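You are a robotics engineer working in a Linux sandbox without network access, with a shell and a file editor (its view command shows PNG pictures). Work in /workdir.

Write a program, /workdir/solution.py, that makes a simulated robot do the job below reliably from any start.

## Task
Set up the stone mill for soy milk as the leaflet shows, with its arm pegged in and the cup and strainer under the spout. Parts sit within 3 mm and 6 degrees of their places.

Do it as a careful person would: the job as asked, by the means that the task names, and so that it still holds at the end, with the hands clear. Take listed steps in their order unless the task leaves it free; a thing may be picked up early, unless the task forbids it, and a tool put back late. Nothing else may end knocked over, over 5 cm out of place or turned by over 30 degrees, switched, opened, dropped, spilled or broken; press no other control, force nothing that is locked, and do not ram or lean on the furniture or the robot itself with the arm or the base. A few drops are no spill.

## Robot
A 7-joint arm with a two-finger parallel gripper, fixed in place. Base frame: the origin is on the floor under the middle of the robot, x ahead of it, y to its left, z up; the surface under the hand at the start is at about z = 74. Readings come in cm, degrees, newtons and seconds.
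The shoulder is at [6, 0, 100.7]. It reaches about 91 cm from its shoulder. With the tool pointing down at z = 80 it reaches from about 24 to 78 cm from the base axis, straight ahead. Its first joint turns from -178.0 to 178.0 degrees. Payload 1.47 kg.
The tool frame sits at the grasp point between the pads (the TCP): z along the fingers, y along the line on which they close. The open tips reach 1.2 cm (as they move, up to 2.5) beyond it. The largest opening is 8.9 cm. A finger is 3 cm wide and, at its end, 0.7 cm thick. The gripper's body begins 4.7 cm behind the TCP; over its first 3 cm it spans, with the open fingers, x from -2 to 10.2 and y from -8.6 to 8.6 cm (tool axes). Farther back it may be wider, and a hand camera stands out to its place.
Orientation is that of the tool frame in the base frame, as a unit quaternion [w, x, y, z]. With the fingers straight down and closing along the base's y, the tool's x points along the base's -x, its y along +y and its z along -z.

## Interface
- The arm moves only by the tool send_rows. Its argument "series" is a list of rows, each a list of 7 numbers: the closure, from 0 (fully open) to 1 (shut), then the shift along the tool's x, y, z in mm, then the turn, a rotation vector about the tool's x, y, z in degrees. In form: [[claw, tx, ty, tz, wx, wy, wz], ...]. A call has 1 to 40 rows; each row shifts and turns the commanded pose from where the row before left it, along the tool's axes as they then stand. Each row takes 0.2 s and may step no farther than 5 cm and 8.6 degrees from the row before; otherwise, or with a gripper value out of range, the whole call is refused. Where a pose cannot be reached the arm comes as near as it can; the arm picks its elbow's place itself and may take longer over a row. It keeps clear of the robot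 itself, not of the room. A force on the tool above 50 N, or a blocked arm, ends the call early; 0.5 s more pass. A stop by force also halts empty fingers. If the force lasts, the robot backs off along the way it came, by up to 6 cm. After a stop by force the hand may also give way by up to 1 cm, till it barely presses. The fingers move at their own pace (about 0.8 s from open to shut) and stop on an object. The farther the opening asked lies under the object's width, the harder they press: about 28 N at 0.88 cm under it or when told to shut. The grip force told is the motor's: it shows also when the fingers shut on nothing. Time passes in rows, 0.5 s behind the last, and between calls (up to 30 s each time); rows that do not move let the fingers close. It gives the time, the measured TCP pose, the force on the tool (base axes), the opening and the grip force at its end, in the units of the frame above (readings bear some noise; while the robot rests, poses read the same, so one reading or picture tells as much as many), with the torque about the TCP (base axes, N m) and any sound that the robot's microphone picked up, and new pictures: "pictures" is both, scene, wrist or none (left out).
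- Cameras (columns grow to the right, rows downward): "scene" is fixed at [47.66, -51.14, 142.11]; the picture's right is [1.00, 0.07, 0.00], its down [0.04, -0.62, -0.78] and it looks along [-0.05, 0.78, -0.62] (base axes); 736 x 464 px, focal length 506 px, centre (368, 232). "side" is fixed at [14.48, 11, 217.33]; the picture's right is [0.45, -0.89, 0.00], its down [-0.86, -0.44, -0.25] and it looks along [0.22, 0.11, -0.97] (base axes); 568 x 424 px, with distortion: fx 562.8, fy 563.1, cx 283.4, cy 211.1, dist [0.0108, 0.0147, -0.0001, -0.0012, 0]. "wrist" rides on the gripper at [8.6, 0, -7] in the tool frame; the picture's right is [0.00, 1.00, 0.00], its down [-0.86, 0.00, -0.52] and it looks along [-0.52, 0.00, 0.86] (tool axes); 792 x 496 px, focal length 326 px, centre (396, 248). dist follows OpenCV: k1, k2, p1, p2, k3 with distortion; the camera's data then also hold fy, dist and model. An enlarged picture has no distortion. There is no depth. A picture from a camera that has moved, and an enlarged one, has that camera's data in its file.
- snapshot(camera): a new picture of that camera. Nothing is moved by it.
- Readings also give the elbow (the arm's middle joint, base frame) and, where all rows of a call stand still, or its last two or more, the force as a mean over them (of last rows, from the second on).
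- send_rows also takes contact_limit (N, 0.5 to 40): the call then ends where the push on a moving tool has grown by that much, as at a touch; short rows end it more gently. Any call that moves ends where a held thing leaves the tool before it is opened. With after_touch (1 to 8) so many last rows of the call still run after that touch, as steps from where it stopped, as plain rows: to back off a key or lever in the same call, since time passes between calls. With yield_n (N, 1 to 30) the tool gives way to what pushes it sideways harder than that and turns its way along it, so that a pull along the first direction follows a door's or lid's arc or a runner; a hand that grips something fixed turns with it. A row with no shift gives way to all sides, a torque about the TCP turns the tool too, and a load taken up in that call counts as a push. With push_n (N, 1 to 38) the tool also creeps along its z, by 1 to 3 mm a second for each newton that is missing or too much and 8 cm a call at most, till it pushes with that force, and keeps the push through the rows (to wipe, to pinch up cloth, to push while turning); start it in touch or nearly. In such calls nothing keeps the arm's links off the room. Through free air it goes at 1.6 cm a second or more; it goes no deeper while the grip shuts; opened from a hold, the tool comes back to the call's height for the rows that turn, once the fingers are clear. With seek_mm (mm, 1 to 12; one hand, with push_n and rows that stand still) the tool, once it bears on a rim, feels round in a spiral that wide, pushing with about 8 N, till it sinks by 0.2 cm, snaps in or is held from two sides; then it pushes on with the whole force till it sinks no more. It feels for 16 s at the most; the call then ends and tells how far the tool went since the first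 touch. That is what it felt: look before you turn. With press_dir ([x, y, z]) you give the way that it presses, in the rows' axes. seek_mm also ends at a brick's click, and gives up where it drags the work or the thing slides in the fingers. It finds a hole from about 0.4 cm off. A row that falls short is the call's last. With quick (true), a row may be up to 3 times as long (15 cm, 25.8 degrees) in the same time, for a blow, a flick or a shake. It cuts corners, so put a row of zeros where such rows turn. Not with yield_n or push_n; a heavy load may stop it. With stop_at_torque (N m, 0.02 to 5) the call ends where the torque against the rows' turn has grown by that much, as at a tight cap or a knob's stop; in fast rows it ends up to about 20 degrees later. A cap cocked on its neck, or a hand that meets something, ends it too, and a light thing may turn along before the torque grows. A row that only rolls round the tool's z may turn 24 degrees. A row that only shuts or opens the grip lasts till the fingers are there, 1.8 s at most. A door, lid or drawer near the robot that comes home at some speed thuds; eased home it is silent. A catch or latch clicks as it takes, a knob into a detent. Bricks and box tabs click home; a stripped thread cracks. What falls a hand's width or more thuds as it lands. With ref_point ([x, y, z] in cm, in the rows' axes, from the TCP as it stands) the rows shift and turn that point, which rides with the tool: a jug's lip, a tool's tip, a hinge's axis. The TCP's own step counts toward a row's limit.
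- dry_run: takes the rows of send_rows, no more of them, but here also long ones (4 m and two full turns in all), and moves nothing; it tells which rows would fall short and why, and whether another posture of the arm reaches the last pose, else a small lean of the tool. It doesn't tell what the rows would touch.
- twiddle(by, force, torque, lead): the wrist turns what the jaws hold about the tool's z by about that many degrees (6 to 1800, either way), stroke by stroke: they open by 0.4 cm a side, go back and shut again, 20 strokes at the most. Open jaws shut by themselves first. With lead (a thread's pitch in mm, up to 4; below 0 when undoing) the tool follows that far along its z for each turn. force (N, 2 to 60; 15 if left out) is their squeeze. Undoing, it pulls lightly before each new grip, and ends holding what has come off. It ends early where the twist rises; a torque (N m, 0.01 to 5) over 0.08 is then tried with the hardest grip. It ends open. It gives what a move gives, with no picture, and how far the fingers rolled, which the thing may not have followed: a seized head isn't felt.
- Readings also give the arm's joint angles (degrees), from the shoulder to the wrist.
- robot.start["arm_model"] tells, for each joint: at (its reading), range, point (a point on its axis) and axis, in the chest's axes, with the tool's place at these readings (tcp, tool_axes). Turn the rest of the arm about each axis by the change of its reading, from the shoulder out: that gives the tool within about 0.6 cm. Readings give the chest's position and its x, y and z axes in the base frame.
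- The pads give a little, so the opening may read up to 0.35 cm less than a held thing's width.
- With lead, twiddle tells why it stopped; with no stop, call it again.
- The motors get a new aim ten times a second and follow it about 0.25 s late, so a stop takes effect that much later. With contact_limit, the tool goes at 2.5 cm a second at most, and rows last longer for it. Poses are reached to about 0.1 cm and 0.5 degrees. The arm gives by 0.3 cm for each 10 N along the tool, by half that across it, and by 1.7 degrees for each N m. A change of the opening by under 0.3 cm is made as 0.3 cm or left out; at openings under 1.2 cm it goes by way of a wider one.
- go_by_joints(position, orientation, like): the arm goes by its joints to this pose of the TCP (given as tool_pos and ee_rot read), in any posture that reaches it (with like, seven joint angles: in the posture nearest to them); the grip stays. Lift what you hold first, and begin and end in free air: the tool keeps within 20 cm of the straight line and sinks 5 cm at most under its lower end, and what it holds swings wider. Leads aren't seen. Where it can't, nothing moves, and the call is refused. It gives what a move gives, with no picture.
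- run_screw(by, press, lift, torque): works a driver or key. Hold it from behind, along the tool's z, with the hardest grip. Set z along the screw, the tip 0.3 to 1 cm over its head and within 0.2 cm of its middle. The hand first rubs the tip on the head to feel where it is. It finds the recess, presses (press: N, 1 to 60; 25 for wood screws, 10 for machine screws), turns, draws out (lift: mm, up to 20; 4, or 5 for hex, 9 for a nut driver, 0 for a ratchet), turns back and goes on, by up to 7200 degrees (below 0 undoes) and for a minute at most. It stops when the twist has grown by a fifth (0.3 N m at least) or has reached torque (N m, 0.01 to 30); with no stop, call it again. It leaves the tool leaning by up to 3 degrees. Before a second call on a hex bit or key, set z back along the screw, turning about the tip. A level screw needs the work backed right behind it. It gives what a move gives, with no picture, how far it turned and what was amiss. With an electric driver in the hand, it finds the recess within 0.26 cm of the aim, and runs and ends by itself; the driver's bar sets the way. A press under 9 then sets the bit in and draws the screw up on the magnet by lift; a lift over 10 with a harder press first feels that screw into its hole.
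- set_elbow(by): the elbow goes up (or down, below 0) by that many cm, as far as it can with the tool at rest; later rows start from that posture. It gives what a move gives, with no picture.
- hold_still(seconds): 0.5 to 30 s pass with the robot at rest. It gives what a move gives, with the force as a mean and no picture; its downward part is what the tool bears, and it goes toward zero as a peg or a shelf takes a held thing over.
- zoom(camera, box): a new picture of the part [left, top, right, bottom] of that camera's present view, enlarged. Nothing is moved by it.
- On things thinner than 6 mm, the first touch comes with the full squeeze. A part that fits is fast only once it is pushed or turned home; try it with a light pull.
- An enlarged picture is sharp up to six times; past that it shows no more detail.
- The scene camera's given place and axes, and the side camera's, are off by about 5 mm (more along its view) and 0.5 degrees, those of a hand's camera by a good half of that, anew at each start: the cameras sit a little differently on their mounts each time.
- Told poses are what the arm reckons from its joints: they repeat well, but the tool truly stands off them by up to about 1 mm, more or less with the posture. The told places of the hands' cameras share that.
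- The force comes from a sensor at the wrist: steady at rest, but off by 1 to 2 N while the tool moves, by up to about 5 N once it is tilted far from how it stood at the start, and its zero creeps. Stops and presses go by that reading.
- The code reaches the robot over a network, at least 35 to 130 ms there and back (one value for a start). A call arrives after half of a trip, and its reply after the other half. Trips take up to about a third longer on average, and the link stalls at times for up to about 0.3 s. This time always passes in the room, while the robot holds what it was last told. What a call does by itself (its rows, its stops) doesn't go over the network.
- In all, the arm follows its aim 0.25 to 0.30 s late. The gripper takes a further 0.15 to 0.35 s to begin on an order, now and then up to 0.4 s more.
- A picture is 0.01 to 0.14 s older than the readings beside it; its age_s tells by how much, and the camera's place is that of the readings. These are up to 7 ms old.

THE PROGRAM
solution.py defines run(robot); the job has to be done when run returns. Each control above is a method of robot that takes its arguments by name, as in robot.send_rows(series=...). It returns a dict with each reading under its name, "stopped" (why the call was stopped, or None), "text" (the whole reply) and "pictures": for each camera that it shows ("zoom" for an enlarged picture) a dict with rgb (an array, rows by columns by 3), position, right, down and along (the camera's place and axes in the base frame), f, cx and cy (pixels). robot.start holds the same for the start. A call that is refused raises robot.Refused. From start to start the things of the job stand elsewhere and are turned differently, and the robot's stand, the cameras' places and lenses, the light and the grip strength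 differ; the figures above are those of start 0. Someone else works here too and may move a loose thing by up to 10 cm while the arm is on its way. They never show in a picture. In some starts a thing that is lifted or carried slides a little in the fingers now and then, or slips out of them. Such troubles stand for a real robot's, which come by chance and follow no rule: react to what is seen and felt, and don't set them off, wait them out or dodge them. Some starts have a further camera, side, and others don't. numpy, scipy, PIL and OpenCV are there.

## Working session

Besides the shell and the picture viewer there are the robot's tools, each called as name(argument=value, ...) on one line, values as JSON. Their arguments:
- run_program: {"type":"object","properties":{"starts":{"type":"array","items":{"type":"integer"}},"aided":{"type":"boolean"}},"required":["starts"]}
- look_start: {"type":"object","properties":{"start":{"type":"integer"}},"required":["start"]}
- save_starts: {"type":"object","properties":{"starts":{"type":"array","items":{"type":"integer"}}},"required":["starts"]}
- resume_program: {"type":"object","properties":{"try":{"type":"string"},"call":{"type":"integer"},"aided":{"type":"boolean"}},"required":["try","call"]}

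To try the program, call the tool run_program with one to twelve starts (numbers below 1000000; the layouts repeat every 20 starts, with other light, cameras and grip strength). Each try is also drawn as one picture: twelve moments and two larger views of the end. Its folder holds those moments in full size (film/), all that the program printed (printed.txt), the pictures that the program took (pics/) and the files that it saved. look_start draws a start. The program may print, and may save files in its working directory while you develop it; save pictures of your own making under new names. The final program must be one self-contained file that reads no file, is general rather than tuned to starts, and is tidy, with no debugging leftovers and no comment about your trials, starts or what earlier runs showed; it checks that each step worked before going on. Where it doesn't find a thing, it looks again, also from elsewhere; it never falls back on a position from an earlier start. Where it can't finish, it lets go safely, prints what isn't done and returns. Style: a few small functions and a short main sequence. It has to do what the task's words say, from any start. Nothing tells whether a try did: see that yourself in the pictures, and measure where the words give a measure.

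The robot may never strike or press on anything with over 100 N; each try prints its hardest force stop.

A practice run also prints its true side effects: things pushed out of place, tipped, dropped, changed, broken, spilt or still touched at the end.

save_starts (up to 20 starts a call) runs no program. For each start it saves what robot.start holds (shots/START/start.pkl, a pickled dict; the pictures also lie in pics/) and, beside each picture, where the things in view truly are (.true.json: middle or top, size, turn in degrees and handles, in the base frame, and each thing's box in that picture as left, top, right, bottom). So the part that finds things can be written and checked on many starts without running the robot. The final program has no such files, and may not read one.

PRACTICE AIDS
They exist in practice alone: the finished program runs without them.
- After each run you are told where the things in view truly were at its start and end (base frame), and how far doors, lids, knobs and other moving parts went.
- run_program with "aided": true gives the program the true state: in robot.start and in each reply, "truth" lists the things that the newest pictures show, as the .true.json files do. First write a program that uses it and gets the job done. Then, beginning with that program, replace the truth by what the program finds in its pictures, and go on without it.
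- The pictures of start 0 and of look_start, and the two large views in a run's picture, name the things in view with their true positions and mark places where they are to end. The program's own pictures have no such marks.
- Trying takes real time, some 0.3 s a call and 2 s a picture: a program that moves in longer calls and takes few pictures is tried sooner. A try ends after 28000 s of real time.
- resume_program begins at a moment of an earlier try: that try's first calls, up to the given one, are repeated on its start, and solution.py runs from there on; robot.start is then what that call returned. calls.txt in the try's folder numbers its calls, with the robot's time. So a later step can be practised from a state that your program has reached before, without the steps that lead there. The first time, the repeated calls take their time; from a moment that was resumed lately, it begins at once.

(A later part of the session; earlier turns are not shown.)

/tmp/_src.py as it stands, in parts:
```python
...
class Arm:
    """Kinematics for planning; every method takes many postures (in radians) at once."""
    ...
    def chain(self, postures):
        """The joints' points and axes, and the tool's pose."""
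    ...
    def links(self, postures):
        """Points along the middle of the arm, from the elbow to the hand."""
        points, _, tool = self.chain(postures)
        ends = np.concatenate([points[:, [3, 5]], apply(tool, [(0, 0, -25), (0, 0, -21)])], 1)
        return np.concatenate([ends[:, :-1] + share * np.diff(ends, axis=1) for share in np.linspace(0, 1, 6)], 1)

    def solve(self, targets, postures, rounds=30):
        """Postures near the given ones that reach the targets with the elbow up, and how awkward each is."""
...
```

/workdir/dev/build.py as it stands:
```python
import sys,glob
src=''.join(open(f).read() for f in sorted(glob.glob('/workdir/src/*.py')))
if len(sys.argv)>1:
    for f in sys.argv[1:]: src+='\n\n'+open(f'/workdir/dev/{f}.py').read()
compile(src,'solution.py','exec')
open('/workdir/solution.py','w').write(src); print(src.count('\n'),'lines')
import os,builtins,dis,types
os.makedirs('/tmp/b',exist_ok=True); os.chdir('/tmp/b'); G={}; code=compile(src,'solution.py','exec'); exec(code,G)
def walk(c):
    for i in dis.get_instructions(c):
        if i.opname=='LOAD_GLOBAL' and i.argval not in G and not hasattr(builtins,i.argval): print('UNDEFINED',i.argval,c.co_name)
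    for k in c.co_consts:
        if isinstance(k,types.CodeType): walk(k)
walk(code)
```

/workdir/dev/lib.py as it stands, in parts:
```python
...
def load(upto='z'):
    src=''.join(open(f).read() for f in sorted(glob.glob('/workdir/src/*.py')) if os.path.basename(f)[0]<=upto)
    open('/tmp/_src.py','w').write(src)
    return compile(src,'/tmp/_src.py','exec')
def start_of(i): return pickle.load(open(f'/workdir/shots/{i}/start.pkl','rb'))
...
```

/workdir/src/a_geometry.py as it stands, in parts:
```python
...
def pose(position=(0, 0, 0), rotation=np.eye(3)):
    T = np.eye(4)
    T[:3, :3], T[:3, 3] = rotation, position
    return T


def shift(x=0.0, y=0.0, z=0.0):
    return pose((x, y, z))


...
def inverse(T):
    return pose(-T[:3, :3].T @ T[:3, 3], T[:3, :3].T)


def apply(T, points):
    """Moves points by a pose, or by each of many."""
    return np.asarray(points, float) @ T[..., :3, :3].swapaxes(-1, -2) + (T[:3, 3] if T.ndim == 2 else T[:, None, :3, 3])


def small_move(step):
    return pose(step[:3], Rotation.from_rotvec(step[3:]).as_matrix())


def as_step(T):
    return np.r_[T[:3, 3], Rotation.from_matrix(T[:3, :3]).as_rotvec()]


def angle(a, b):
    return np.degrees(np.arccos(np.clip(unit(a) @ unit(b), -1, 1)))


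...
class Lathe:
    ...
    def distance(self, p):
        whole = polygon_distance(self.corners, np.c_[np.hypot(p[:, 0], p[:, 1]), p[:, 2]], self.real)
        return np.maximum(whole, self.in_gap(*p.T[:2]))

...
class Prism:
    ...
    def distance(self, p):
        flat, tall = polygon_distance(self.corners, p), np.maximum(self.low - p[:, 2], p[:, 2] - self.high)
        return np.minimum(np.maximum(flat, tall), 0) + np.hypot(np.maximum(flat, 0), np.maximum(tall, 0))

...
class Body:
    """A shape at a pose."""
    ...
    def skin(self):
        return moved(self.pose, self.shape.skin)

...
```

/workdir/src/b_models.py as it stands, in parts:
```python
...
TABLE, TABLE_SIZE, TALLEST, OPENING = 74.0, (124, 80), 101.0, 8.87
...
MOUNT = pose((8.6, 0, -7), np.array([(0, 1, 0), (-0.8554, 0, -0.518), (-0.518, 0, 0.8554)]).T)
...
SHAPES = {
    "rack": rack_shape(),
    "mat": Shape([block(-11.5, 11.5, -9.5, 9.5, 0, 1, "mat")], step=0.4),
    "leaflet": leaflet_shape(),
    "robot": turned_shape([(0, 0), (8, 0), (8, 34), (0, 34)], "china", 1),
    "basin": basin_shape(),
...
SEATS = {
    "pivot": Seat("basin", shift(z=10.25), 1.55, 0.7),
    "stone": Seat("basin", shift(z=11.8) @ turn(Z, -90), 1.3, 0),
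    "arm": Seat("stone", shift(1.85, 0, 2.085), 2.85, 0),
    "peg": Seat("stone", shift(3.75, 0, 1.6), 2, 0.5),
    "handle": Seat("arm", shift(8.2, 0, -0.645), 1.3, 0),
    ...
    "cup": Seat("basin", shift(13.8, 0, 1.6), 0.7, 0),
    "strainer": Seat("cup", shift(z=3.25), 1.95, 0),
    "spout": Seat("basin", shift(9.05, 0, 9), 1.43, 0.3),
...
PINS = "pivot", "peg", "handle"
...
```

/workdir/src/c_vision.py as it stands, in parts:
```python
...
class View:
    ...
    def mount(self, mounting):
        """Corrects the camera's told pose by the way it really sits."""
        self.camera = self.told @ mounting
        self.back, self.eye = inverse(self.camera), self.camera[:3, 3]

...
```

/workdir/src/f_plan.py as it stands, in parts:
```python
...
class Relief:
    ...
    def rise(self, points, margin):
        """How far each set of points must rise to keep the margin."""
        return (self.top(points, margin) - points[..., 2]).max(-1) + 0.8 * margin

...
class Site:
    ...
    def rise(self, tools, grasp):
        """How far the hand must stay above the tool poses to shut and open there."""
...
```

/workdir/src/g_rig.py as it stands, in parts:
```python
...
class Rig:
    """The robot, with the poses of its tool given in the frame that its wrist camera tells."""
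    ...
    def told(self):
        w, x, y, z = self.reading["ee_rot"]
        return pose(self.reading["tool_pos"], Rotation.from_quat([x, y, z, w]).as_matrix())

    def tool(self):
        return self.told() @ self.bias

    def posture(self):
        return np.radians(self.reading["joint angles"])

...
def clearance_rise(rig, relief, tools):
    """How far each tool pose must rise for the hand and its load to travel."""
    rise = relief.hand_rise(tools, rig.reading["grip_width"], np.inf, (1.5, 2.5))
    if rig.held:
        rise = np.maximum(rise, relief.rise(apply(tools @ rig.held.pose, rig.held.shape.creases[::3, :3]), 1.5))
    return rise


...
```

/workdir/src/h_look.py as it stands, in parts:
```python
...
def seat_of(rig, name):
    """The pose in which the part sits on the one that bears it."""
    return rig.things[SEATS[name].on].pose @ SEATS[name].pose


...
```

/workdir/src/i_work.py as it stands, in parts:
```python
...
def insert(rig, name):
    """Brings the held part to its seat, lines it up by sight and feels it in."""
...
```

```bash
cd /workdir && grep -v "glide True" runs/011_start3/log.txt | cut -c1-250 | head -120
```

```text
  413 c302 ===== cup
  425 c311 seen cup True col 0.65 edge 0.72 [49.83 -41.99 77.29] tilt 20.1 yaw -0.0 | truth[49.8 -42.1 77.2] 20 81.0
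  427 c311 plan cup 2 3.04 g 1.25 w 5.8 gap 0.8 tilt 41 beta 60 at [1.23 -0.00 4.90]
  427 c311 take_hold cup
  430 c312  grip 7.4 -> 7.41 0.0 F [-0.9 -0.3 0.0]
  436 c317  seen cup True col 0.80 edge 0.72 [49.81 -42.02 77.29] tilt 20.2 yaw -163.8 | truth[49.8 -42.1 77.2] 20 81.0
  442 c321  grip 0 -> 5.77 28.0 F [-0.6 -1.0 0.5]
  442 c321 insert cup
  451 c326  REFUSED go_by_joints it found no way there; nothing moved
  451 c326    from [-53 14 -10 132 -33 -7 -45] to [-54 12 -12 144 -79 -38 -15]
  460 c329  REFUSED go_by_joints it found no way there; nothing moved
  460 c329    from [-52 7 -9 130 -34 -6 -37] to [-51 4 -11 141 -80 -40 -4]
  468 c332  REFUSED go_by_joints it found no way there; nothing moved
  468 c332    from [-44 2 -15 126 -37 -6 -27] to [-49 -2 -11 135 -81 -41 7]
  477 c335  REFUSED go_by_joints it found no way there; nothing moved
  477 c335    from [-57 -3 -0 118 -39 -5 -16] to [-48 -6 -8 126 -81 -43 20]
  485 c338  REFUSED go_by_joints it found no way there; nothing moved
  485 c338    from [-54 -4 -2 106 -37 -3 -7] to [-47 -6 -6 111 -81 -45 33]
  485 c338  TROUBLE no free way
  485 c338 set_down
  493 c342  seen cup True col 0.89 edge 0.72 [43.57 -34.13 79.70] tilt 0.3 yaw 152.7 | truth[43.5 -34.2 79.6] 1 37.0
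  493 c342  held moved [-1.4 0.1 0.1] [0.1 -0.1 0.1] w 5.77
  498 c343  ! send_rows contact_limit | wrist_force: [0.0, -1.5, 1.1] | stopped in row 24: the force on the tool changed by as much as was asked; t |
  498 c343  glide False miss [0.6 0.3 4.2] [-0.4 -0.1 0.1] F [0.0 -1.5 1.1]
  500 c344  grip 7.4 -> 7.45 0.0 F [0.0 -1.4 0.8]
  512 c356 seen cup True col 0.77 edge 0.72 [43.58 -34.25 77.61] tilt 0.1 yaw 152.7 | truth[43.6 -34.3 77.6] 0 37.0
  515 c356 plan cup 2 3.17 g 1.59 w 5.8 gap 0.8 tilt 15 beta 15 at [-0.90 -0.00 5.78]
  515 c356 take_hold cup
  517 c357  grip 7.4 -> 7.45 0.1 F [-0.7 -0.3 0.5]
  522 c361  seen cup True col 0.84 edge 0.80 [43.59 -34.24 77.62] tilt 0.1 yaw 137.7 | truth[43.6 -34.3 77.6] 0 37.0
  527 c365  grip 0 -> 5.66 27.4 F [-0.5 -0.1 2.7]
  527 c365 insert cup
  544 c373  seen cup True col 0.86 edge 0.74 [31.24 -3.66 80.32] tilt 0.3 yaw 32.2 | truth[31.2 -3.8 80.3] 0 -69.0
  544 c373  held moved [0.5 0.0 0.6] [-0.0 0.1 -0.0] w 5.66
  547 c375  seen basin True col 0.79 edge 0.75 [40.36 -1.03 79.91] tilt 0.0 yaw -162.3 | truth[40.3 -1.1 79.9] 0 -162.0
  547 c375  seat moved [0.0 0.6 0.2]mm[0.0 -0.0 0.2]
  551 c378  seen cup True col 0.86 edge 0.75 [31.35 -3.86 79.74] tilt 0.6 yaw 32.7 | truth[31.3 -3.9 79.7] 1 -68.0
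  551 c378  held moved [0.0 -0.0 0.0] [0.0 0.0 0.0] w 5.66
  559 c381  ! send_rows contact_limit | wrist_force: [-0.9, 0.3, 0.3] | stopped in row 12: the force on the tool changed by as much as was asked; t |
  559 c381  glide False miss [0.5 -0.5 3.2] [0.1 0.0 0.1] F [-0.9 0.3 0.3]
  561 c382  grip 7.4 -> 7.45 0.1 F [-0.9 0.2 0.1]
  576 c393 seen cup True col 0.41 edge 0.75 [31.41 -3.89 78.23] tilt 0.3 yaw 32.8 | truth[31.4 -4.0 78.2] 0 -68.0
  576 c393 seen basin True col 0.84 edge 0.64 [40.37 -1.02 79.91] tilt 0.1 yaw -162.4 | truth[40.3 -1.1 79.9] 0 -162.0
  576 c393 seat moved [-0.1 -0.3 -0.0]mm[-0.0 -0.0 -0.1]
  576 c393 seated cup True [0.05 0.24] [-0.04 0.03 0.03]
  576 c393 ===== strainer
  587 c401 seen strainer True col 0.83 edge 0.91 [29.45 -40.68 76.71] tilt 0.1 yaw -0.0 | truth[29.4 -40.8 76.7] 0 137.0
  590 c401 plan strainer 2 2.21 g 1.31 w 5.8 gap 0.8 tilt 15 beta 15 at [-0.65 -0.00 4.61]
  590 c401 take_hold strainer
  592 c402  grip 7.4 -> 7.45 0.0 F [-0.7 -0.3 0.1]
  596 c405  seen strainer True col 0.82 edge 0.87 [29.46 -40.68 76.73] tilt 0.1 yaw 45.0 | truth[29.4 -40.8 76.7] 0 137.0
  601 c409  grip 0 -> 5.81 27.8 F [-0.7 0.1 -0.1]
  601 c409 insert strainer
  614 c417  seen strainer True col 0.83 edge 0.86 [31.38 -3.92 83.97] tilt 0.4 yaw 32.8 | truth[31.4 -4.0 83.9] 1 125.0
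  614 c417  held moved [0.1 -0.1 0.5] [0.5 -0.2 0.1] w 5.81
  616 c419  seen cup True col 0.49 edge 0.82 [31.40 -3.90 78.23] tilt 0.2 yaw 32.8 | truth[31.4 -4.0 78.2] 0 -68.0
  616 c419  seat moved [-0.1 -0.0 -0.0]mm[-0.0 -0.0 -0.0]
  620 c422  seen strainer True col 0.82 edge 0.86 [31.43 -3.85 83.32] tilt 0.5 yaw 32.8 | truth[31.4 -3.9 83.3] 1 125.0
  620 c422  held moved [-0.0 -0.0 0.0] [0.0 -0.0 0.0] w 5.81
  630 c425  ! send_rows contact_limit | wrist_force: [-1.2, 0.3, 0.6] | stopped in row 25: the force on the tool changed by as much as was asked; t |
  630 c425  glide False miss [-1.2 -0.3 0.8] [-0.0 0.1 -0.1] F [-1.2 0.3 0.6]
  632 c426  grip 7.4 -> 7.41 0.1 F [-1.0 0.1 0.0]
  646 c439 seen strainer True col 0.80 edge 0.87 [31.27 -3.89 80.29] tilt 0.2 yaw 32.7 | truth[31.2 -4.0 80.3] 0 125.0
  646 c439 seen cup False col -0.80 edge 0.84 [31.40 -3.88 78.21] tilt 0.2 yaw 32.8 | truth[31.4 -4.0 78.2] 0 -68.0
  646 c439 seat moved [0.0 0.0 0.0]mm[-0.0 -0.0 0.0]
  646 c439 seated strainer False [0.32 0.32] [-0.11 0.08 -0.29]
  647 c439 plan strainer 2 3.51 g 1.63 w 5.8 gap 0.8 tilt 15 beta 15 at [-0.54 -0.00 5.00]
  647 c439 take_hold strainer
  649 c440  grip 7.4 -> 7.41 0.0 F [-0.8 0.0 0.2]
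  662 c448  seen strainer True col 0.82 edge 0.83 [31.30 -3.91 80.31] tilt 0.2 yaw 32.7 | truth[31.2 -4.0 80.3] 0 125.0
  670 c452  grip 0 -> 5.81 28.1 F [-1.0 0.2 0.0]
  670 c452 insert strainer
  680 c458  seen strainer True col 0.83 edge 0.86 [31.43 -3.88 84.03] tilt 0.2 yaw 32.6 | truth[31.4 -4.0 84.0] 0 125.0
  680 c458  held moved [-0.2 -0.0 0.7] [0.3 0.3 0.1] w 5.81
  682 c460  seen cup True col 0.59 edge 0.82 [31.38 -3.87 78.23] tilt 0.2 yaw 32.8 | truth[31.4 -4.0 78.2] 0 -68.0
  682 c460  seat moved [-0.0 0.3 -0.0]mm[-0.0 -0.0 -0.0]
  685 c463  seen strainer True col 0.83 edge 0.86 [31.43 -3.90 83.27] tilt 0.2 yaw 33.1 | truth[31.4 -4.0 83.2] 0 125.0
  686 c463  held moved [-0.0 -0.0 0.0] [0.0 -0.0 0.0] w 5.81
  698 c467  grip 7.4 -> 7.41 0.0 F [-0.8 0.5 0.0]
  721 c482 seen strainer True col 0.81 edge 0.88 [31.25 -3.84 80.30] tilt 0.2 yaw 33.2 | truth[31.2 -4.0 80.3] 0 126.0
  721 c482 seen cup True col -0.17 edge 0.85 [31.38 -3.89 78.22] tilt 0.2 yaw 32.8 | truth[31.4 -4.0 78.2] 0 -68.0
  721 c482 seat moved [-0.1 -0.2 -0.1]mm[-0.0 0.0 -0.0]
  721 c482 seated strainer False [0.31 0.35] [-0.09 0.12 -0.27]
  723 c482 plan strainer 2 3.32 g 1.39 w 5.8 gap 0.8 tilt 15 beta 15 at [-0.59 -0.00 4.80]
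  723 c482 take_hold strainer
  725 c483  grip 7.4 -> 7.41 0.1 F [-0.9 0.3 -0.1]
  729 c486  seen strainer True col 0.82 edge 0.85 [31.26 -3.83 80.31] tilt 0.1 yaw 18.2 | truth[31.2 -4.0 80.3] 0 126.0
  738 c490  grip 0 -> 5.66 28.3 F [-0.9 0.5 0.1]
  738 c490 insert strainer
  750 c496  seen strainer True col 0.83 edge 0.86 [31.38 -3.81 84.06] tilt 0.5 yaw 32.6 | truth[31.4 -4.0 84.0] 0 140.0
  750 c496  held moved [0.3 0.2 -0.2] [-0.4 0.4 -0.1] w 5.66
  754 c498  seen cup True col 0.47 edge 0.83 [31.35 -3.83 78.22] tilt 0.2 yaw 32.8 | truth[31.3 -4.0 78.2] 0 -68.0
  754 c498  seat moved [0.0 0.7 -0.0]mm[-0.0 -0.0 -0.0]
  758 c501  seen strainer True col 0.83 edge 0.86 [31.37 -3.92 83.31] tilt 0.2 yaw 33.1 | truth[31.3 -4.0 83.3] 0 140.0
  758 c501  held moved [0.1 -0.0 -0.1] [-0.0 0.1 -0.0] w 5.66
  770 c504  ! send_rows contact_limit | wrist_force: [-0.6, 0.6, 0.3] | stopped in row 24: the force on the tool changed by as much as was asked; t |
  770 c504  glide False miss [-0.2 -0.3 0.5] [0.0 -0.1 -0.2] F [-0.6 0.6 0.3]
  772 c505  grip 7.4 -> 7.45 0.0 F [-0.6 0.4 0.0]
  786 c517 seen strainer True col 0.80 edge 0.86 [31.34 -3.83 80.30] tilt 0.3 yaw 32.6 | truth[31.3 -3.9 80.3] 0 140.0
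  787 c517 seen cup False col -0.93 edge 0.86 [31.35 -3.88 78.21] tilt 0.2 yaw 32.8 | truth[31.3 -4.0 78.2] 0 -68.0
  787 c517 seat moved [0.0 0.0 0.0]mm[0.0 -0.0 0.0]
  787 c517 seated strainer True [0.26 0.34] [-0.01 0.01 -0.26]
  787 c517 ===== spout
  799 c524 seen spout True col 0.93 edge 0.82 [30.20 -22.75 76.29] tilt 0.4 yaw 58.3 | truth[30.2 -22.9 76.2] 0 59.0
  801 c524 plan spout 2 3.01 g 1.32 w 2.6 gap 0.8 tilt 15 beta 15 at [3.86 0.00 2.36]
  801 c524 take_hold spout
  804 c525  grip 4.2 -> 4.25 0.1 F [-0.5 0.3 -0.3]
  811 c532  seen spout True col 0.89 edge 0.87 [30.18 -22.78 76.30] tilt 0.4 yaw 58.3 | truth[30.2 -22.9 76.2] 0 59.0
  817 c536  grip 0 -> 2.61 27.3 F [-0.8 0.5 -0.1]
  817 c536 insert spout
  821 c538  TROUBLE no free way
  821 c538 set_down
  821 c538  TROUBLE the hand has no room there
  821 c538 set_down
  821 c538  TROUBLE the hand has no room there
  821 c538 set_down
  821 c538  TROUBLE the hand has no room there
  821 c538 set_down
  821 c538  TROUBLE the hand has no room there
  821 c538 set_down
```

View /workdir/runs/011_start3/film.png

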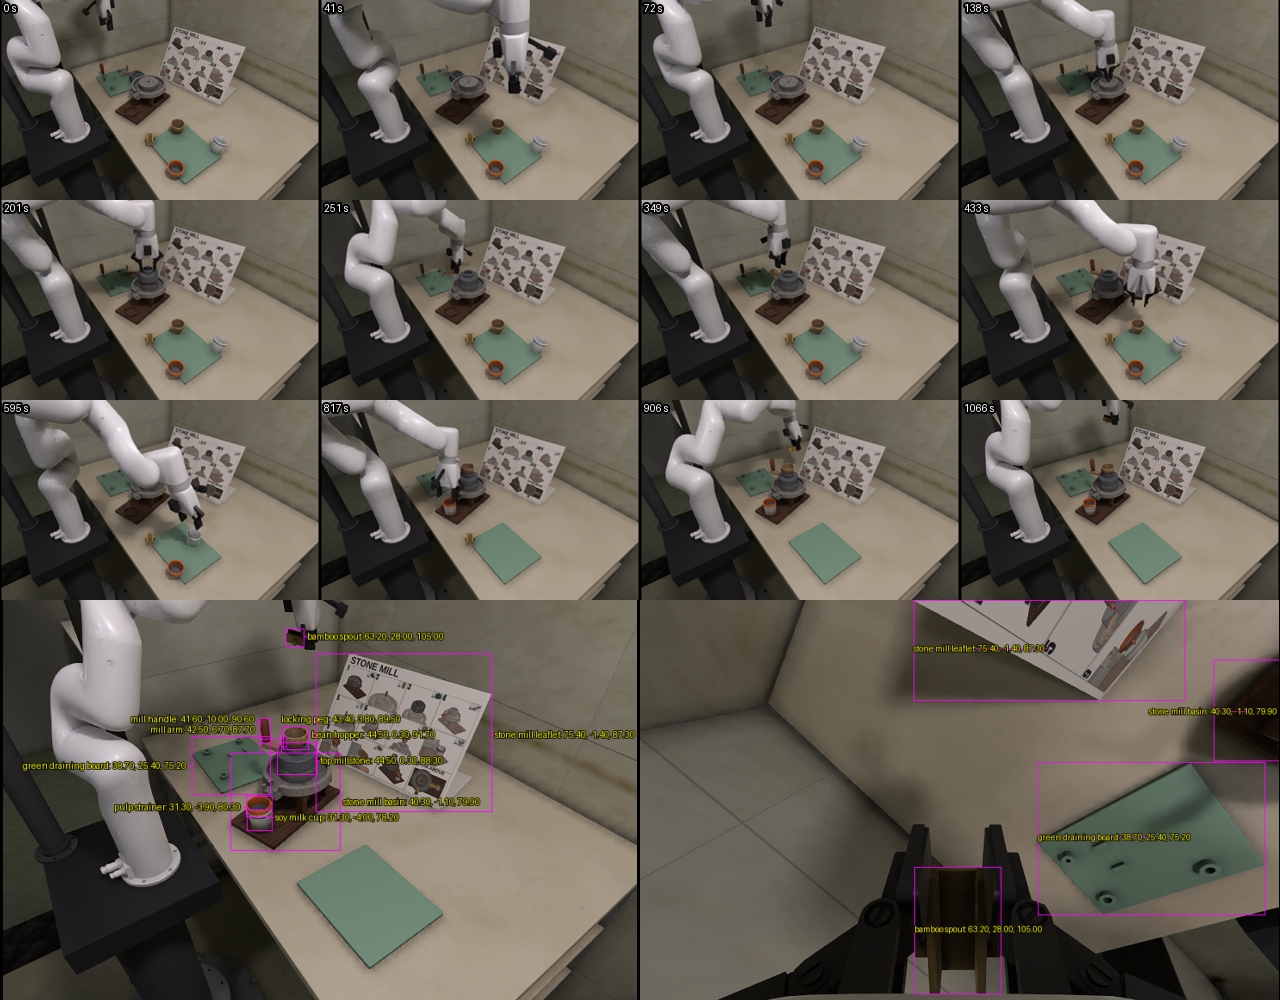

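```bash
cd /workdir && grep -v "glide True" runs/011_start3/log.txt | cut -c1-250 | sed -n '120,400p' | grep -v "set_down\|no room" | head -60; cat dev/lib.py; cat dev/test_plan.py; ls runs/011_start3 | head -20
```

```text
  821 c538 survey_parts
  843 c547  find spout 0.31 [32.2 -15.2 76.0]
  843 c547 survey_parts
  877 c557  find spout 0.98 [70.3 23.9 76.5]
  904 c567 seen spout False col -0.54 edge 0.05 [69.65 22.89 78.71] tilt 113.7 yaw -111.5 | truth[65.3 28.0 88.7] 32 -85.0
  908 c567 find spout 0.98 [77.7 24.5 76.3]
  909 c567 plan spout 2 30.00
  909 c567 plan spout 1 30.00
  909 c567 make_room spout
  909 c567  TROUBLE the fingers can't get at it
  933 c575 seen spout False col 0.61 edge 0.07 [78.80 23.42 74.74] tilt 56.3 yaw -155.8 | truth[65.2 27.8 81.1] 38 9.0
  941 c575 find spout 0.58 [77.3 22.6 74.6]
  941 c575 survey_parts
  969 c582  find spout 0.86 [82.1 16.7 75.6]
  969 c582 survey_parts
  996 c592  find spout 0.36 [68.5 -32.6 76.6]
  996 c592 survey_parts
 1023 c601  find spout 0.40 [53.7 27.1 75.9]
 1023 c601 survey_parts
 1029 c602  swing off: from [3 -5 -4 106 -1 84 -1] asked [46 1 -1 100 -5 74 47] got [25 1 21 100 -6 74 48]
 1050 c610  find spout 0.55 [47.6 10.6 75.1]
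 1050 c610 survey_parts
 1085 c620  find spout 0.52 [20.2 -63.5 76.9]
 1085 c620 survey_parts
 1114 c629  find spout 0.52 [48.9 10.7 74.6]
 1114 c629 survey_parts
 1143 c638  find spout 0.95 [82.0 15.2 76.2]
import os,sys,glob,pickle,json,time
os.environ['OMP_NUM_THREADS']='1'; os.environ['OPENBLAS_NUM_THREADS']='1'
from PIL import Image
def load(upto='z'):
    src=''.join(open(f).read() for f in sorted(glob.glob('/workdir/src/*.py')) if os.path.basename(f)[0]<=upto)
    open('/tmp/_src.py','w').write(src)
    return compile(src,'/tmp/_src.py','exec')
def start_of(i): return pickle.load(open(f'/workdir/shots/{i}/start.pkl','rb'))
SHORT={'stone mill basin':'basin','brass pivot':'pivot','top millstone':'stone','mill arm':'arm','locking peg':'peg','mill handle':'handle','bean hopper':'hopper','soy milk cup':'cup','pulp strainer':'strainer','bamboo spout':'spout'}
def truth_of(i):
    T={}
    for f in glob.glob(f'/workdir/shots/{i}/pics/*.true.json'):
        for t in json.load(open(f))['things']:
            n=SHORT.get(t['name'],t['name'])
            if 'green' in n: n='left' if t['centre'][2]>74.8 else 'right'
            if 'leaflet' in n: n='leaflet'
            T[n]=t
    return T
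def grid(ims,cols,out,size=None,labels=None):
    import cv2,numpy as np
    ims=[np.ascontiguousarray(cv2.resize(i,size,interpolation=cv2.INTER_AREA) if size else i) for i in ims]
    if labels:
        for i,l in zip(ims,labels): cv2.putText(i,str(l),(3,14),0,.5,(255,255,0),1,cv2.LINE_AA)
    while len(ims)%cols: ims.append(ims[0]*0)
    Image.fromarray(np.vstack([np.hstack(ims[i:i+cols]) for i in range(0,len(ims),cols)])).save(out)
def survey_of(i): return pickle.load(open(glob.glob(f'/workdir/runs/00[78]_start{i}/survey.pkl')[0],'rb'))
DEV='''
def overlay(view,rgb,bodies,others=(),col=(255,0,255)):
    im=(255*(rgb/255.)**.7).astype(np.uint8).copy()
    for b in bodies:
        for p in view.project(view.visible_edges(b,[o for o in others if o is not b])[:,:3]): cv2.circle(im,(int(p[0]*16),int(p[1]*16)),12,col,-1,cv2.LINE_AA,4)
    return im
def crop(view,im,body,size=160,m=1.25):
    c=view.project(body.centre); r=max(body.shape.radius*m,2)*view.scale(body.centre); k=size/(2*r)
    return cv2.warpAffine(im,np.array([[k,0,size/2-k*c[0]],[0,k,size/2-k*c[1]]]),(size,size),flags=cv2.INTER_AREA if k<1 else cv2.INTER_LINEAR)
def shot(view,rgb,body,others=(),size=160,m=1.25):
    c=view.project(body.centre); r=max(body.shape.radius*m,2)*view.scale(body.centre); k=size/(2*r)
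    im=crop(view,(255*(rgb/255.)**.7).astype(np.uint8),body,size,m)
    for p in (view.project(view.visible_edges(body,[o for o in others if o is not body])[:,:3])-c)*k+size/2: cv2.circle(im,(int(p[0]*16),int(p[1]*16)),6,(255,0,255),-1,cv2.LINE_AA,4)
    return im
def from_truth(name,t):
    sh=SHAPES[name]; c=shift(*t['centre']); Y0=turn(Z,t['yaw']); out=[]
    if name=='basin': return [c@Y0@shift(-4.35,0,-5.9)]
    k=t['tilt']
    if k==0: return [c@Y0@shift(*-sh.centre)]
    for d in range(0,360,15):
        R=turn((np.cos(np.radians(d)),np.sin(np.radians(d)),0),k)
        out.append(c@turn(Z,t['yaw']-np.degrees(np.arctan2(R[1,0],R[0,0])) if k<60 or k>120 else 0)@R@shift(*-sh.centre))
    return out
'''
import sys; sys.path.insert(0,'/workdir/dev')
from lib import *
exec(load('f')); exec(DEV)
for i in map(int,sys.argv[2:]):
    cal,G=pickle.load(open(f'dev/gt{i}.pkl','rb')); Tb,F,wh=pickle.load(open(f'dev/room{i}.pkl','rb'))
    W={n:Body(SHAPES[n],T) for n,T in (F|G).items()}; s=start_of(i); arm=Arm(s); near=np.radians(s['joint angles'])
    for n in PINS:
        p=W[n].skin()[:,:3]; d=np.min([p[:,2]-74,W['rack'].distance(p)]); 
        if d<0 and abs(W[n].pose[2,2])<.5: W[n]=Body(SHAPES[n],shift(z=-d)@W[n].pose)
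    out=f'{i}:'; t0=time.time()
    for n,seat in SEATS.items():
        O=[b for k,b in W.items() if k!=n]; goal=W[seat.on].pose@seat.pose
        sites=[Site(W[n].pose@SYMMETRIES[n],SHAPES[n],Tb,O),Site(goal@SYMMETRIES[n],SHAPES[n],Tb,O,seat.fall,3.4*goal[:3,0] if n=='arm' else None)]
        t1=time.time(); c,g,gap,P=plan_grasp(n,sites,arm,near,lambda k:0)
        if g is not None and c<3.5: pass
        elif g is None:
            out+=f' {n[:3]} NONE({plan_grasp(n,sites[:1],arm,near,lambda k:0)[0]:.1f})'
        else: out+=f' {n[:3]} {c:.1f}/{g.cost:.1f}'+('n' if gap<.5 else '')+f' {angle((P@g.tool)[:3,2],-Z):.0f}>{min(angle((T@g.tool)[:3,2],-Z) for T in sites[1].poses):.0f}'
        W[n]=Body(SHAPES[n],goal)
    print(out,round(time.time()-t0),'s',flush=True)
calls.txt
film
film.png
log.txt
o305_cup.jpg
o311_cup.jpg
o317_cup.jpg
o342_cup.jpg
o352_cup.jpg
o356_cup.jpg
o361_cup.jpg
o373_cup.jpg
o375_basin.jpg
o378_cup.jpg
o387_basin.jpg
o387_cup.jpg
o393_basin.jpg
o393_cup.jpg
o396_strainer.jpg
o401_strainer.jpg
```

```bash
cd /workdir
cat > dev/mock.py <<'EOF'
# kinematic dry run of the whole job: python3 dev/mock.py [-v] starts...
import sys; sys.path.insert(0,'/workdir/dev')
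from lib import *
exec(load('z'))
import types
V='-v' in sys.argv; args=[a for a in sys.argv[1:] if a.lstrip('-').isdigit() and a[0]!='-']
LOG=[]
def L(*a):
    LOG.append(' '.join(map(str,a)))
    if V: print(*a,flush=True)
def _f(v,d=2): return '['+' '.join(f'{x:.{d}f}' for x in np.ravel(v))+']'
class Mock:
    class Refused(Exception): pass
    def __init__(s,start):
        s.start=start; s.arm=Arm(start); s.q=np.radians(start['joint angles']); s.w=8.87; s.obj=None; s.n=0; s.swings=[]; s.short=0
    def out(s,stopped=None):
        T=s.arm.chain(s.q[None])[2][0]; x,y,z,w=Rotation.from_matrix(T[:3,:3]).as_quat(); s.n+=1
        return {'tool_pos':T[:3,3].tolist(),'ee_rot':[w,x,y,z],'joint angles':np.degrees(s.q).tolist(),'grip_width':s.w,'stopped':stopped,'wrist_force':[0,0,0],'grip_force':28,'text':''}
    def go_by_joints(s,position,orientation,like):
        s.swings.append((s.q,np.radians(like))); s.q=np.radians(like); return s.out()
    def hold_still(s,seconds): return s.out()
    def send_rows(s,series,**o):
        T=s.arm.chain(s.q[None])[2][0]
        for r in series:
            T=T@small_move(np.r_[np.array(r[1:4])/10,np.radians(r[4:])])
        s.w=max(8.87*(1-series[-1][0]),s.obj or 0) if series[-1][0]>0.99 else 8.87*(1-series[-1][0])
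        q,c=s.arm.solve(T[None],s.q[None],6)
        if not np.isfinite(c[0]): q,c=s.arm.solve(T[None],q,6)
        if not np.isfinite(c[0]): s.short+=1; L('SHORT',_f(T[:3,3],0),_f(np.degrees(q),0))
        s.q=q[0]; return s.out()
def picture(s,centre,radius):
    C=s.tool()@MOUNT
    return types.SimpleNamespace(camera=C,eye=C[:3,3],tool=s.tool(),hand=[None]+([Body(s.held.shape,s.tool()@s.held.pose)] if s.held else []))
Rig.picture=picture
fit=lambda body,*a,**k: body
best_fit=lambda bodies,*a:(2,bodies[0])
polish=lambda name,best,*a:best
borne_out=lambda *a,**k:True
_th=take_hold
def take_hold(rig,name,grasp,lying):
    rig.robot.obj=grasp.width; L('take',name); _th(rig,name,grasp,lying)
_lg=let_go
def let_go(rig):
    n=rig.held_name; _lg(rig); b=rig.things[n]
    if np.linalg.norm((b.centre-apply(seat_of(rig,n),b.shape.centre))[:2])<.5 if SEATS[n].on in rig.things else False:
        rig.things[n]=Body(b.shape,pose(apply(seat_of(rig,n),b.shape.centre)-b.centre)@b.pose)
    else: rig.things[n]=Body(b.shape,shift(z=.3)@b.pose); L('PARKED',n)
_pl=plan
def plan(rig,name,*sites):
    r=_pl(rig,name,*sites); L('plan',name,len(sites),f'{r[0]:.2f}',*((f'g {r[1].cost:.2f} w {r[1].width} gap {r[1].gap} tilt {angle((r[2]@r[1].tool)[:3,2],-Z):.0f} beta {angle(r[1].tool[:3,2],-Z):.0f} at',_f(r[1].tool[:3,3])) if r[1] else ())); return r
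def print(*a,**k):
    import builtins
    if a and ': ' in str(a[0]) and not k: L('TROUBLE',*a)
    else: builtins.print(*a,**k)
def world(i):
    cal,G=pickle.load(open(f'/workdir/dev/gt{i}.pkl','rb')); Tb,F,wh=pickle.load(open(f'/workdir/dev/room{i}.pkl','rb'))
    W={n:Body(SHAPES[n],T) for n,T in (F|G).items()}
    for n in PINS:
        p=W[n].skin()[:,:3]; d=np.min([p[:,2]-74,W['rack'].distance(p)])
        if d<0 and abs(W[n].pose[2,2])<.5: W[n]=Body(SHAPES[n],shift(z=-d)@W[n].pose)
    rig=Rig(Mock(start_of(i))); rig.table=Tb; rig.things=W; W['robot']=Body(SHAPES["robot"], shift(*rig.arm.shoulder[:2], TABLE))
    rig.reading=rig.robot.out(); return rig
if __name__=='__main__':
  for i in map(int,args):
    LOG.clear(); rig=world(i); t0=time.process_time(); res=[]
    for n in SEATS:
        k=len(LOG); ok=mount(rig,n)
        odd=[l.split(': ')[-1] if 'TROUBLE' in l else l[:12] for l in LOG[k:] if l[:4] in('TROU','PARK','SHOR')]
        cost=[l.split()[3] for l in LOG[k:] if l.startswith('plan')]
        if odd or not ok or float(cost[0])>4: res.append(f'{n}{"" if ok else " FAILED"} {cost[:5]} {odd[:4]}')
        if not ok: break
    pickle.dump(rig.robot.swings,open(f'/tmp/swings{i}.pkl','wb'))
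    print(i,f'{time.process_time()-t0:.0f}s {rig.robot.n} calls',*res,sep=' | ',flush=True)
EOF
sed -i 's/"strainer": Seat("cup", shift(z=3.25), 1.95, 0)/"strainer": Seat("cup", shift(z=2.98), 2.2, 0)/' src/b_models.py
cat dev/both.sh; time python3 dev/mock.py -v 3 | cut -c1-200 | head -60
```

```text
#!/bin/bash
# usage: both.sh script  -> runs on all 20 layouts in two processes
(python3 $1 /tmp/o1.png $(seq 0 9) > /tmp/l1 2>&1 &  python3 $1 /tmp/o2.png $(seq 10 19) > /tmp/l2 2>&1; wait); cat /tmp/l1 /tmp/l2 | sed 's/np.float64//g'
plan pivot 2 2.13 g 1.45 w 1.2 gap 0.8 tilt 0 beta 180 at [0.16 0.00 -1.15]
take pivot
plan stone 2 1.62 g 1.27 w 5.2 gap 0.8 tilt 12 beta 0 at [0.47 -0.47 5.94]
take stone
plan arm 2 1.83 g 1.05 w 2.6 gap 0.8 tilt 6 beta 15 at [7.97 0.00 1.85]
take arm
plan peg 2 1.40 g 1.00 w 1.2 gap 0.8 tilt 0 beta 0 at [0.81 -0.00 4.90]
take peg
plan handle 2 0.83 g 0.60 w 2.2 gap 0.8 tilt 1 beta 0 at [-0.00 0.00 5.58]
take handle
plan hopper 2 1.23 g 1.01 w 5.8 gap 0.8 tilt 0 beta 0 at [0.24 -0.00 5.01]
take hopper
plan cup 2 2.90 g 1.62 w 5.8 gap 0.8 tilt 5 beta 15 at [-0.72 -0.00 6.44]
take cup
plan strainer 2 2.81 g 1.39 w 5.8 gap 0.8 tilt 15 beta 15 at [-0.59 -0.00 4.80]
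take strainer
plan spout 2 3.04 g 1.33 w 2.6 gap 0.8 tilt 15 beta 15 at [3.80 0.00 2.56]
take spout
3 | 38s 280 calls
real	0m38.261s
user	0m37.681s
sys	0m0.529s
```

```bash
cd /workdir && cat > dev/t6.py <<'EOF'
import sys; sys.argv=['x','-v']; sys.path.insert(0,'/workdir/dev')
exec(open('/workdir/dev/mock.py').read().split("if __name__")[0])
st=pickle.load(open('/workdir/runs/011_start3/state_spout.pkl','rb'))
rig=world(3); rig.table=st['table']; rig.things={k:Body(SHAPES[k],T) for k,T in st['things'].items()}
v=pickle.load(open('/workdir/runs/011_start3/v532_spout.pkl','rb')); rig.things['spout']=Body(SHAPES['spout'],v['pose'])
_r=routes
def routes(rig,relief,goal):
    ends=np.array([rig.posture(),goal]); tools=rig.arm.chain(ends)[2]
    L('route',_f(np.degrees(ends),0),_f(clearance_rise(rig,relief,tools)),_f(relief.rise(rig.arm.links(ends),7.5)),_f(tools[:,:3,3],0))
    return _r(rig,relief,goal)
mount(rig,'spout')
print(rig.things['spout'].pose, v['pose'])
EOF
python3 dev/t6.py | cut -c1-220 | head -30; grep -n "c53[2-8]" runs/011_start3/log.txt | head -12 | cut -c1-200
```

```text
route [43 2 2 102 -0 76 -135 -47 -15 -1 145 3 53 -140] [-25.99 -11.65] [-15.62 -6.70] [41 35 104 30 -25 89]
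route [-47 -15 -1 145 3 53 -140 -51 -8 -1 138 11 64 33] [-11.65 -11.48] [-6.70 -10.20] [30 -25 89 30 -25 89]
plan spout 2 3.04 g 1.32 w 2.6 gap 0.8 tilt 15 beta 15 at [3.86 0.00 2.36]
take spout
route [-51 -8 -1 138 11 64 33 -44 -9 -1 154 23 41 -121] [-7.87 -0.50] [-10.20 -2.28] [30 -25 89 32 -20 82]
route [-43 -4 -1 154 26 36 -124 -16 -25 12 150 -1 68 157] [-0.50 -0.50] [-0.81 -7.31] [32 -20 80 32 -4 90]
TROUBLE spout: no free way
route [-43 -4 -1 154 26 36 -124 -47 -1 -1 100 7 81 -95] [-0.50 -28.68] [-0.81 -16.08] [32 -20 80 39 -33 108]
route [-47 -1 -1 100 7 81 -95 -57 1 -1 99 5 81 76] [-28.68 -27.79] [-16.08 -15.86] [39 -33 108 33 -40 107]
143:  811 c532  seen spout True col 0.89 edge 0.87 [30.18 -22.78 76.30] tilt 0.4 yaw 58.3 | truth[30.2 -22.9 76.2] 0 59.0
144:  813 c533  glide True miss [0.1 -0.1 0.1] [0.1 -0.2 0.2] F [-0.6 0.4 -0.3]
145:  814 c534  glide True miss [0.3 0.4 -0.0] [-0.2 0.3 -0.2] F [-0.8 0.4 -0.2]
146:  816 c535  glide True miss [-0.6 -0.2 -0.0] [-0.0 0.1 0.0] F [-0.7 0.5 -0.2]
147:  817 c536  grip 0 -> 2.61 27.3 F [-0.8 0.5 -0.1]
148:  817 c536 insert spout
149:  819 c537  glide True miss [-0.1 -0.6 -0.7] [0.0 0.0 -0.0] F [-0.7 0.5 -0.6]
150:  821 c538  TROUBLE no free way
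151:  821 c538 set_down
152:  821 c538  TROUBLE the hand has no room there
153:  821 c538 set_down
154:  821 c538  TROUBLE the hand has no room thereTraceback (most recent call last):
  File "/workdir/dev/t6.py", line 11, in <module>
    mount(rig,'spout')
    ~~~~~^^^^^^^^^^^^^
  File "/tmp/_src.py", line 1510, in mount
    locate(rig, name)
    ~~~~~~^^^^^^^^^^^
  File "/tmp/_src.py", line 1284, in locate
    survey_parts(rig, [name], centre)
    ~~~~~~~~~~~~^^^^^^^^^^^^^^^^^^^^^
  File "/tmp/_src.py", line 1211, in survey_parts
    strength, body = find(name, views, rig.others(name), ground_round(rig, name, centre, 28))
                     ~~~~^^^^^^^^^^^^^^^^^^^^^^^^^^^^^^^^^^^^^^^^^^^^^^^^^^^^^^^^^^^^^^^^^^^^
  File "/tmp/_src.py", line 791, in find
    places = likely_places(SHAPES[name], views, others, ground, 6)
  File "/tmp/_src.py", line 700, in likely_places
    likely = np.maximum(colour_map(ground + height * shape.radius * Z, views, shape.colours[0], masks), 0) ** 2
                        ~~~~~~~~~~^^^^^^^^^^^^^^^^^^^^^^^^^^^^^^^^^^^^^^^^^^^^^^^^^^^^^^^^^^^^^^^^^^^^
  File "/tmp/_src.py", line 647, in colour_map
    seen = view.shows(points.reshape(-1, 3), masks).reshape(points.shape[:2])
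           ^^^^^^^^^^
AttributeError: 'types.SimpleNamespace' object has no attribute 'shows'
```

```bash
cd /workdir && cat > dev/exp.py <<'EOF'
def run(robot):
    rig=Rig(robot); A=rig.arm; out=open('log.txt','w')
    def f(v): return np.round(v).astype(int).tolist()
    def go(q,like=True):
        q=np.radians(q); tool=A.chain(q[None])[2][0]; x,y,z,w=Rotation.from_matrix(tool[:3,:3]).as_quat().tolist(); a=np.degrees(rig.posture())
        try:
            rig.reading=robot.go_by_joints(position=tool[:3,3].tolist(),orientation=[w,x,y,z],**({'like':np.degrees(q).tolist()} if like else {})); r=('ok',f(np.degrees(rig.posture())),rig.reading['stopped'])
        except robot.Refused as e: r=('REFUSED',str(e)[:80])
        print(f(a),'->',f(np.degrees(q)),f(tool[:3,3]),f'tilt {angle(tool[:3,2],-Z):.0f}',like,*r,file=out,flush=True); return r[0]=='ok'
    def dry(q):
        tool=A.chain(np.radians(q)[None])[2][0]; s=as_step(inverse(rig.told())@tool)
        print('dry',robot.dry_run(series=[[0,*(10*s[:3]).tolist(),*np.degrees(s[3:]).tolist()]])['text'][:400],file=out,flush=True)
    a=np.array([-54,-4,-2,106,-37,-3,-7.]); b=np.array([-47,-6,-6,111,-81,-45,33.])
    go([-20,-10,0,100,0,80,-60]); go([-50,-5,0,100,-20,40,-30]); go(a); dry(b); go(b); go(b,False); go(a)
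    for s in np.linspace(0,1,9)[1:]: go(a+s*(b-a))
    for q5 in (0,-30,-60,-90,-120,60,90):
        for q6 in (-15,-30,-45,-60,-80):
            for q7 in (-90,0,90,170):
                if q6 in(-45,) or q7==0: go([-40,-10,0,100,q5,q6,q7])
EOF
python3 dev/build.py exp
```

```text
1548 lines
```

run_program(starts=[3], aided=true)

```text
start 3: the program ran to its end; ended at 159 s after 71 calls; force stops 0; side effects: none; picture: runs/012_start3/film.png
truly, at the start (base frame, cm): stone mill basin middle [40.3, -1.1, 79.9], turned -162.0 degrees; brass pivot middle [32.2, 29.9, 76.4], turned 18.0 degrees; top millstone middle [48.7, 19.3, 77.5], turned -175.0 degrees; mill arm middle [49.3, 28.1, 75.5], turned -5.0 degrees; locking peg middle [48.9, 33.1, 76.2], turned 91.0 degrees; mill handle middle [34.2, 36.6, 78.6], turned 57.0 degrees; bean hopper middle [42.2, -25.9, 77.4], turned 110.0 degrees; soy milk cup middle [49.8, -42.1, 77.2], turned 81.0 degrees; pulp strainer middle [29.4, -40.8, 76.7], turned 137.0 degrees; bamboo spout middle [30.2, -22.9, 76.2], turned 59.0 degrees; green draining board middle [38.7, 25.4, 75.2], turned -92.0 degrees
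truly, at the end (base frame, cm): stone mill basin middle [40.3, -1.1, 79.9], turned -162.0 degrees; brass pivot middle [32.2, 29.9, 76.4], turned 18.0 degrees; top millstone middle [48.7, 19.3, 77.5], turned -175.0 degrees; mill arm middle [49.3, 28.1, 75.5], turned -5.0 degrees; locking peg middle [48.9, 33.1, 76.2], turned 91.0 degrees; mill handle middle [34.2, 36.6, 78.6], turned 57.0 degrees; bean hopper middle [42.2, -25.9, 77.4], turned 110.0 degrees; soy milk cup middle [49.8, -42.1, 77.2], turned 81.0 degrees; pulp strainer middle [29.4, -40.8, 76.7], turned 137.0 degrees; bamboo spout middle [30.2, -22.9, 76.2], turned 59.0 degrees
```

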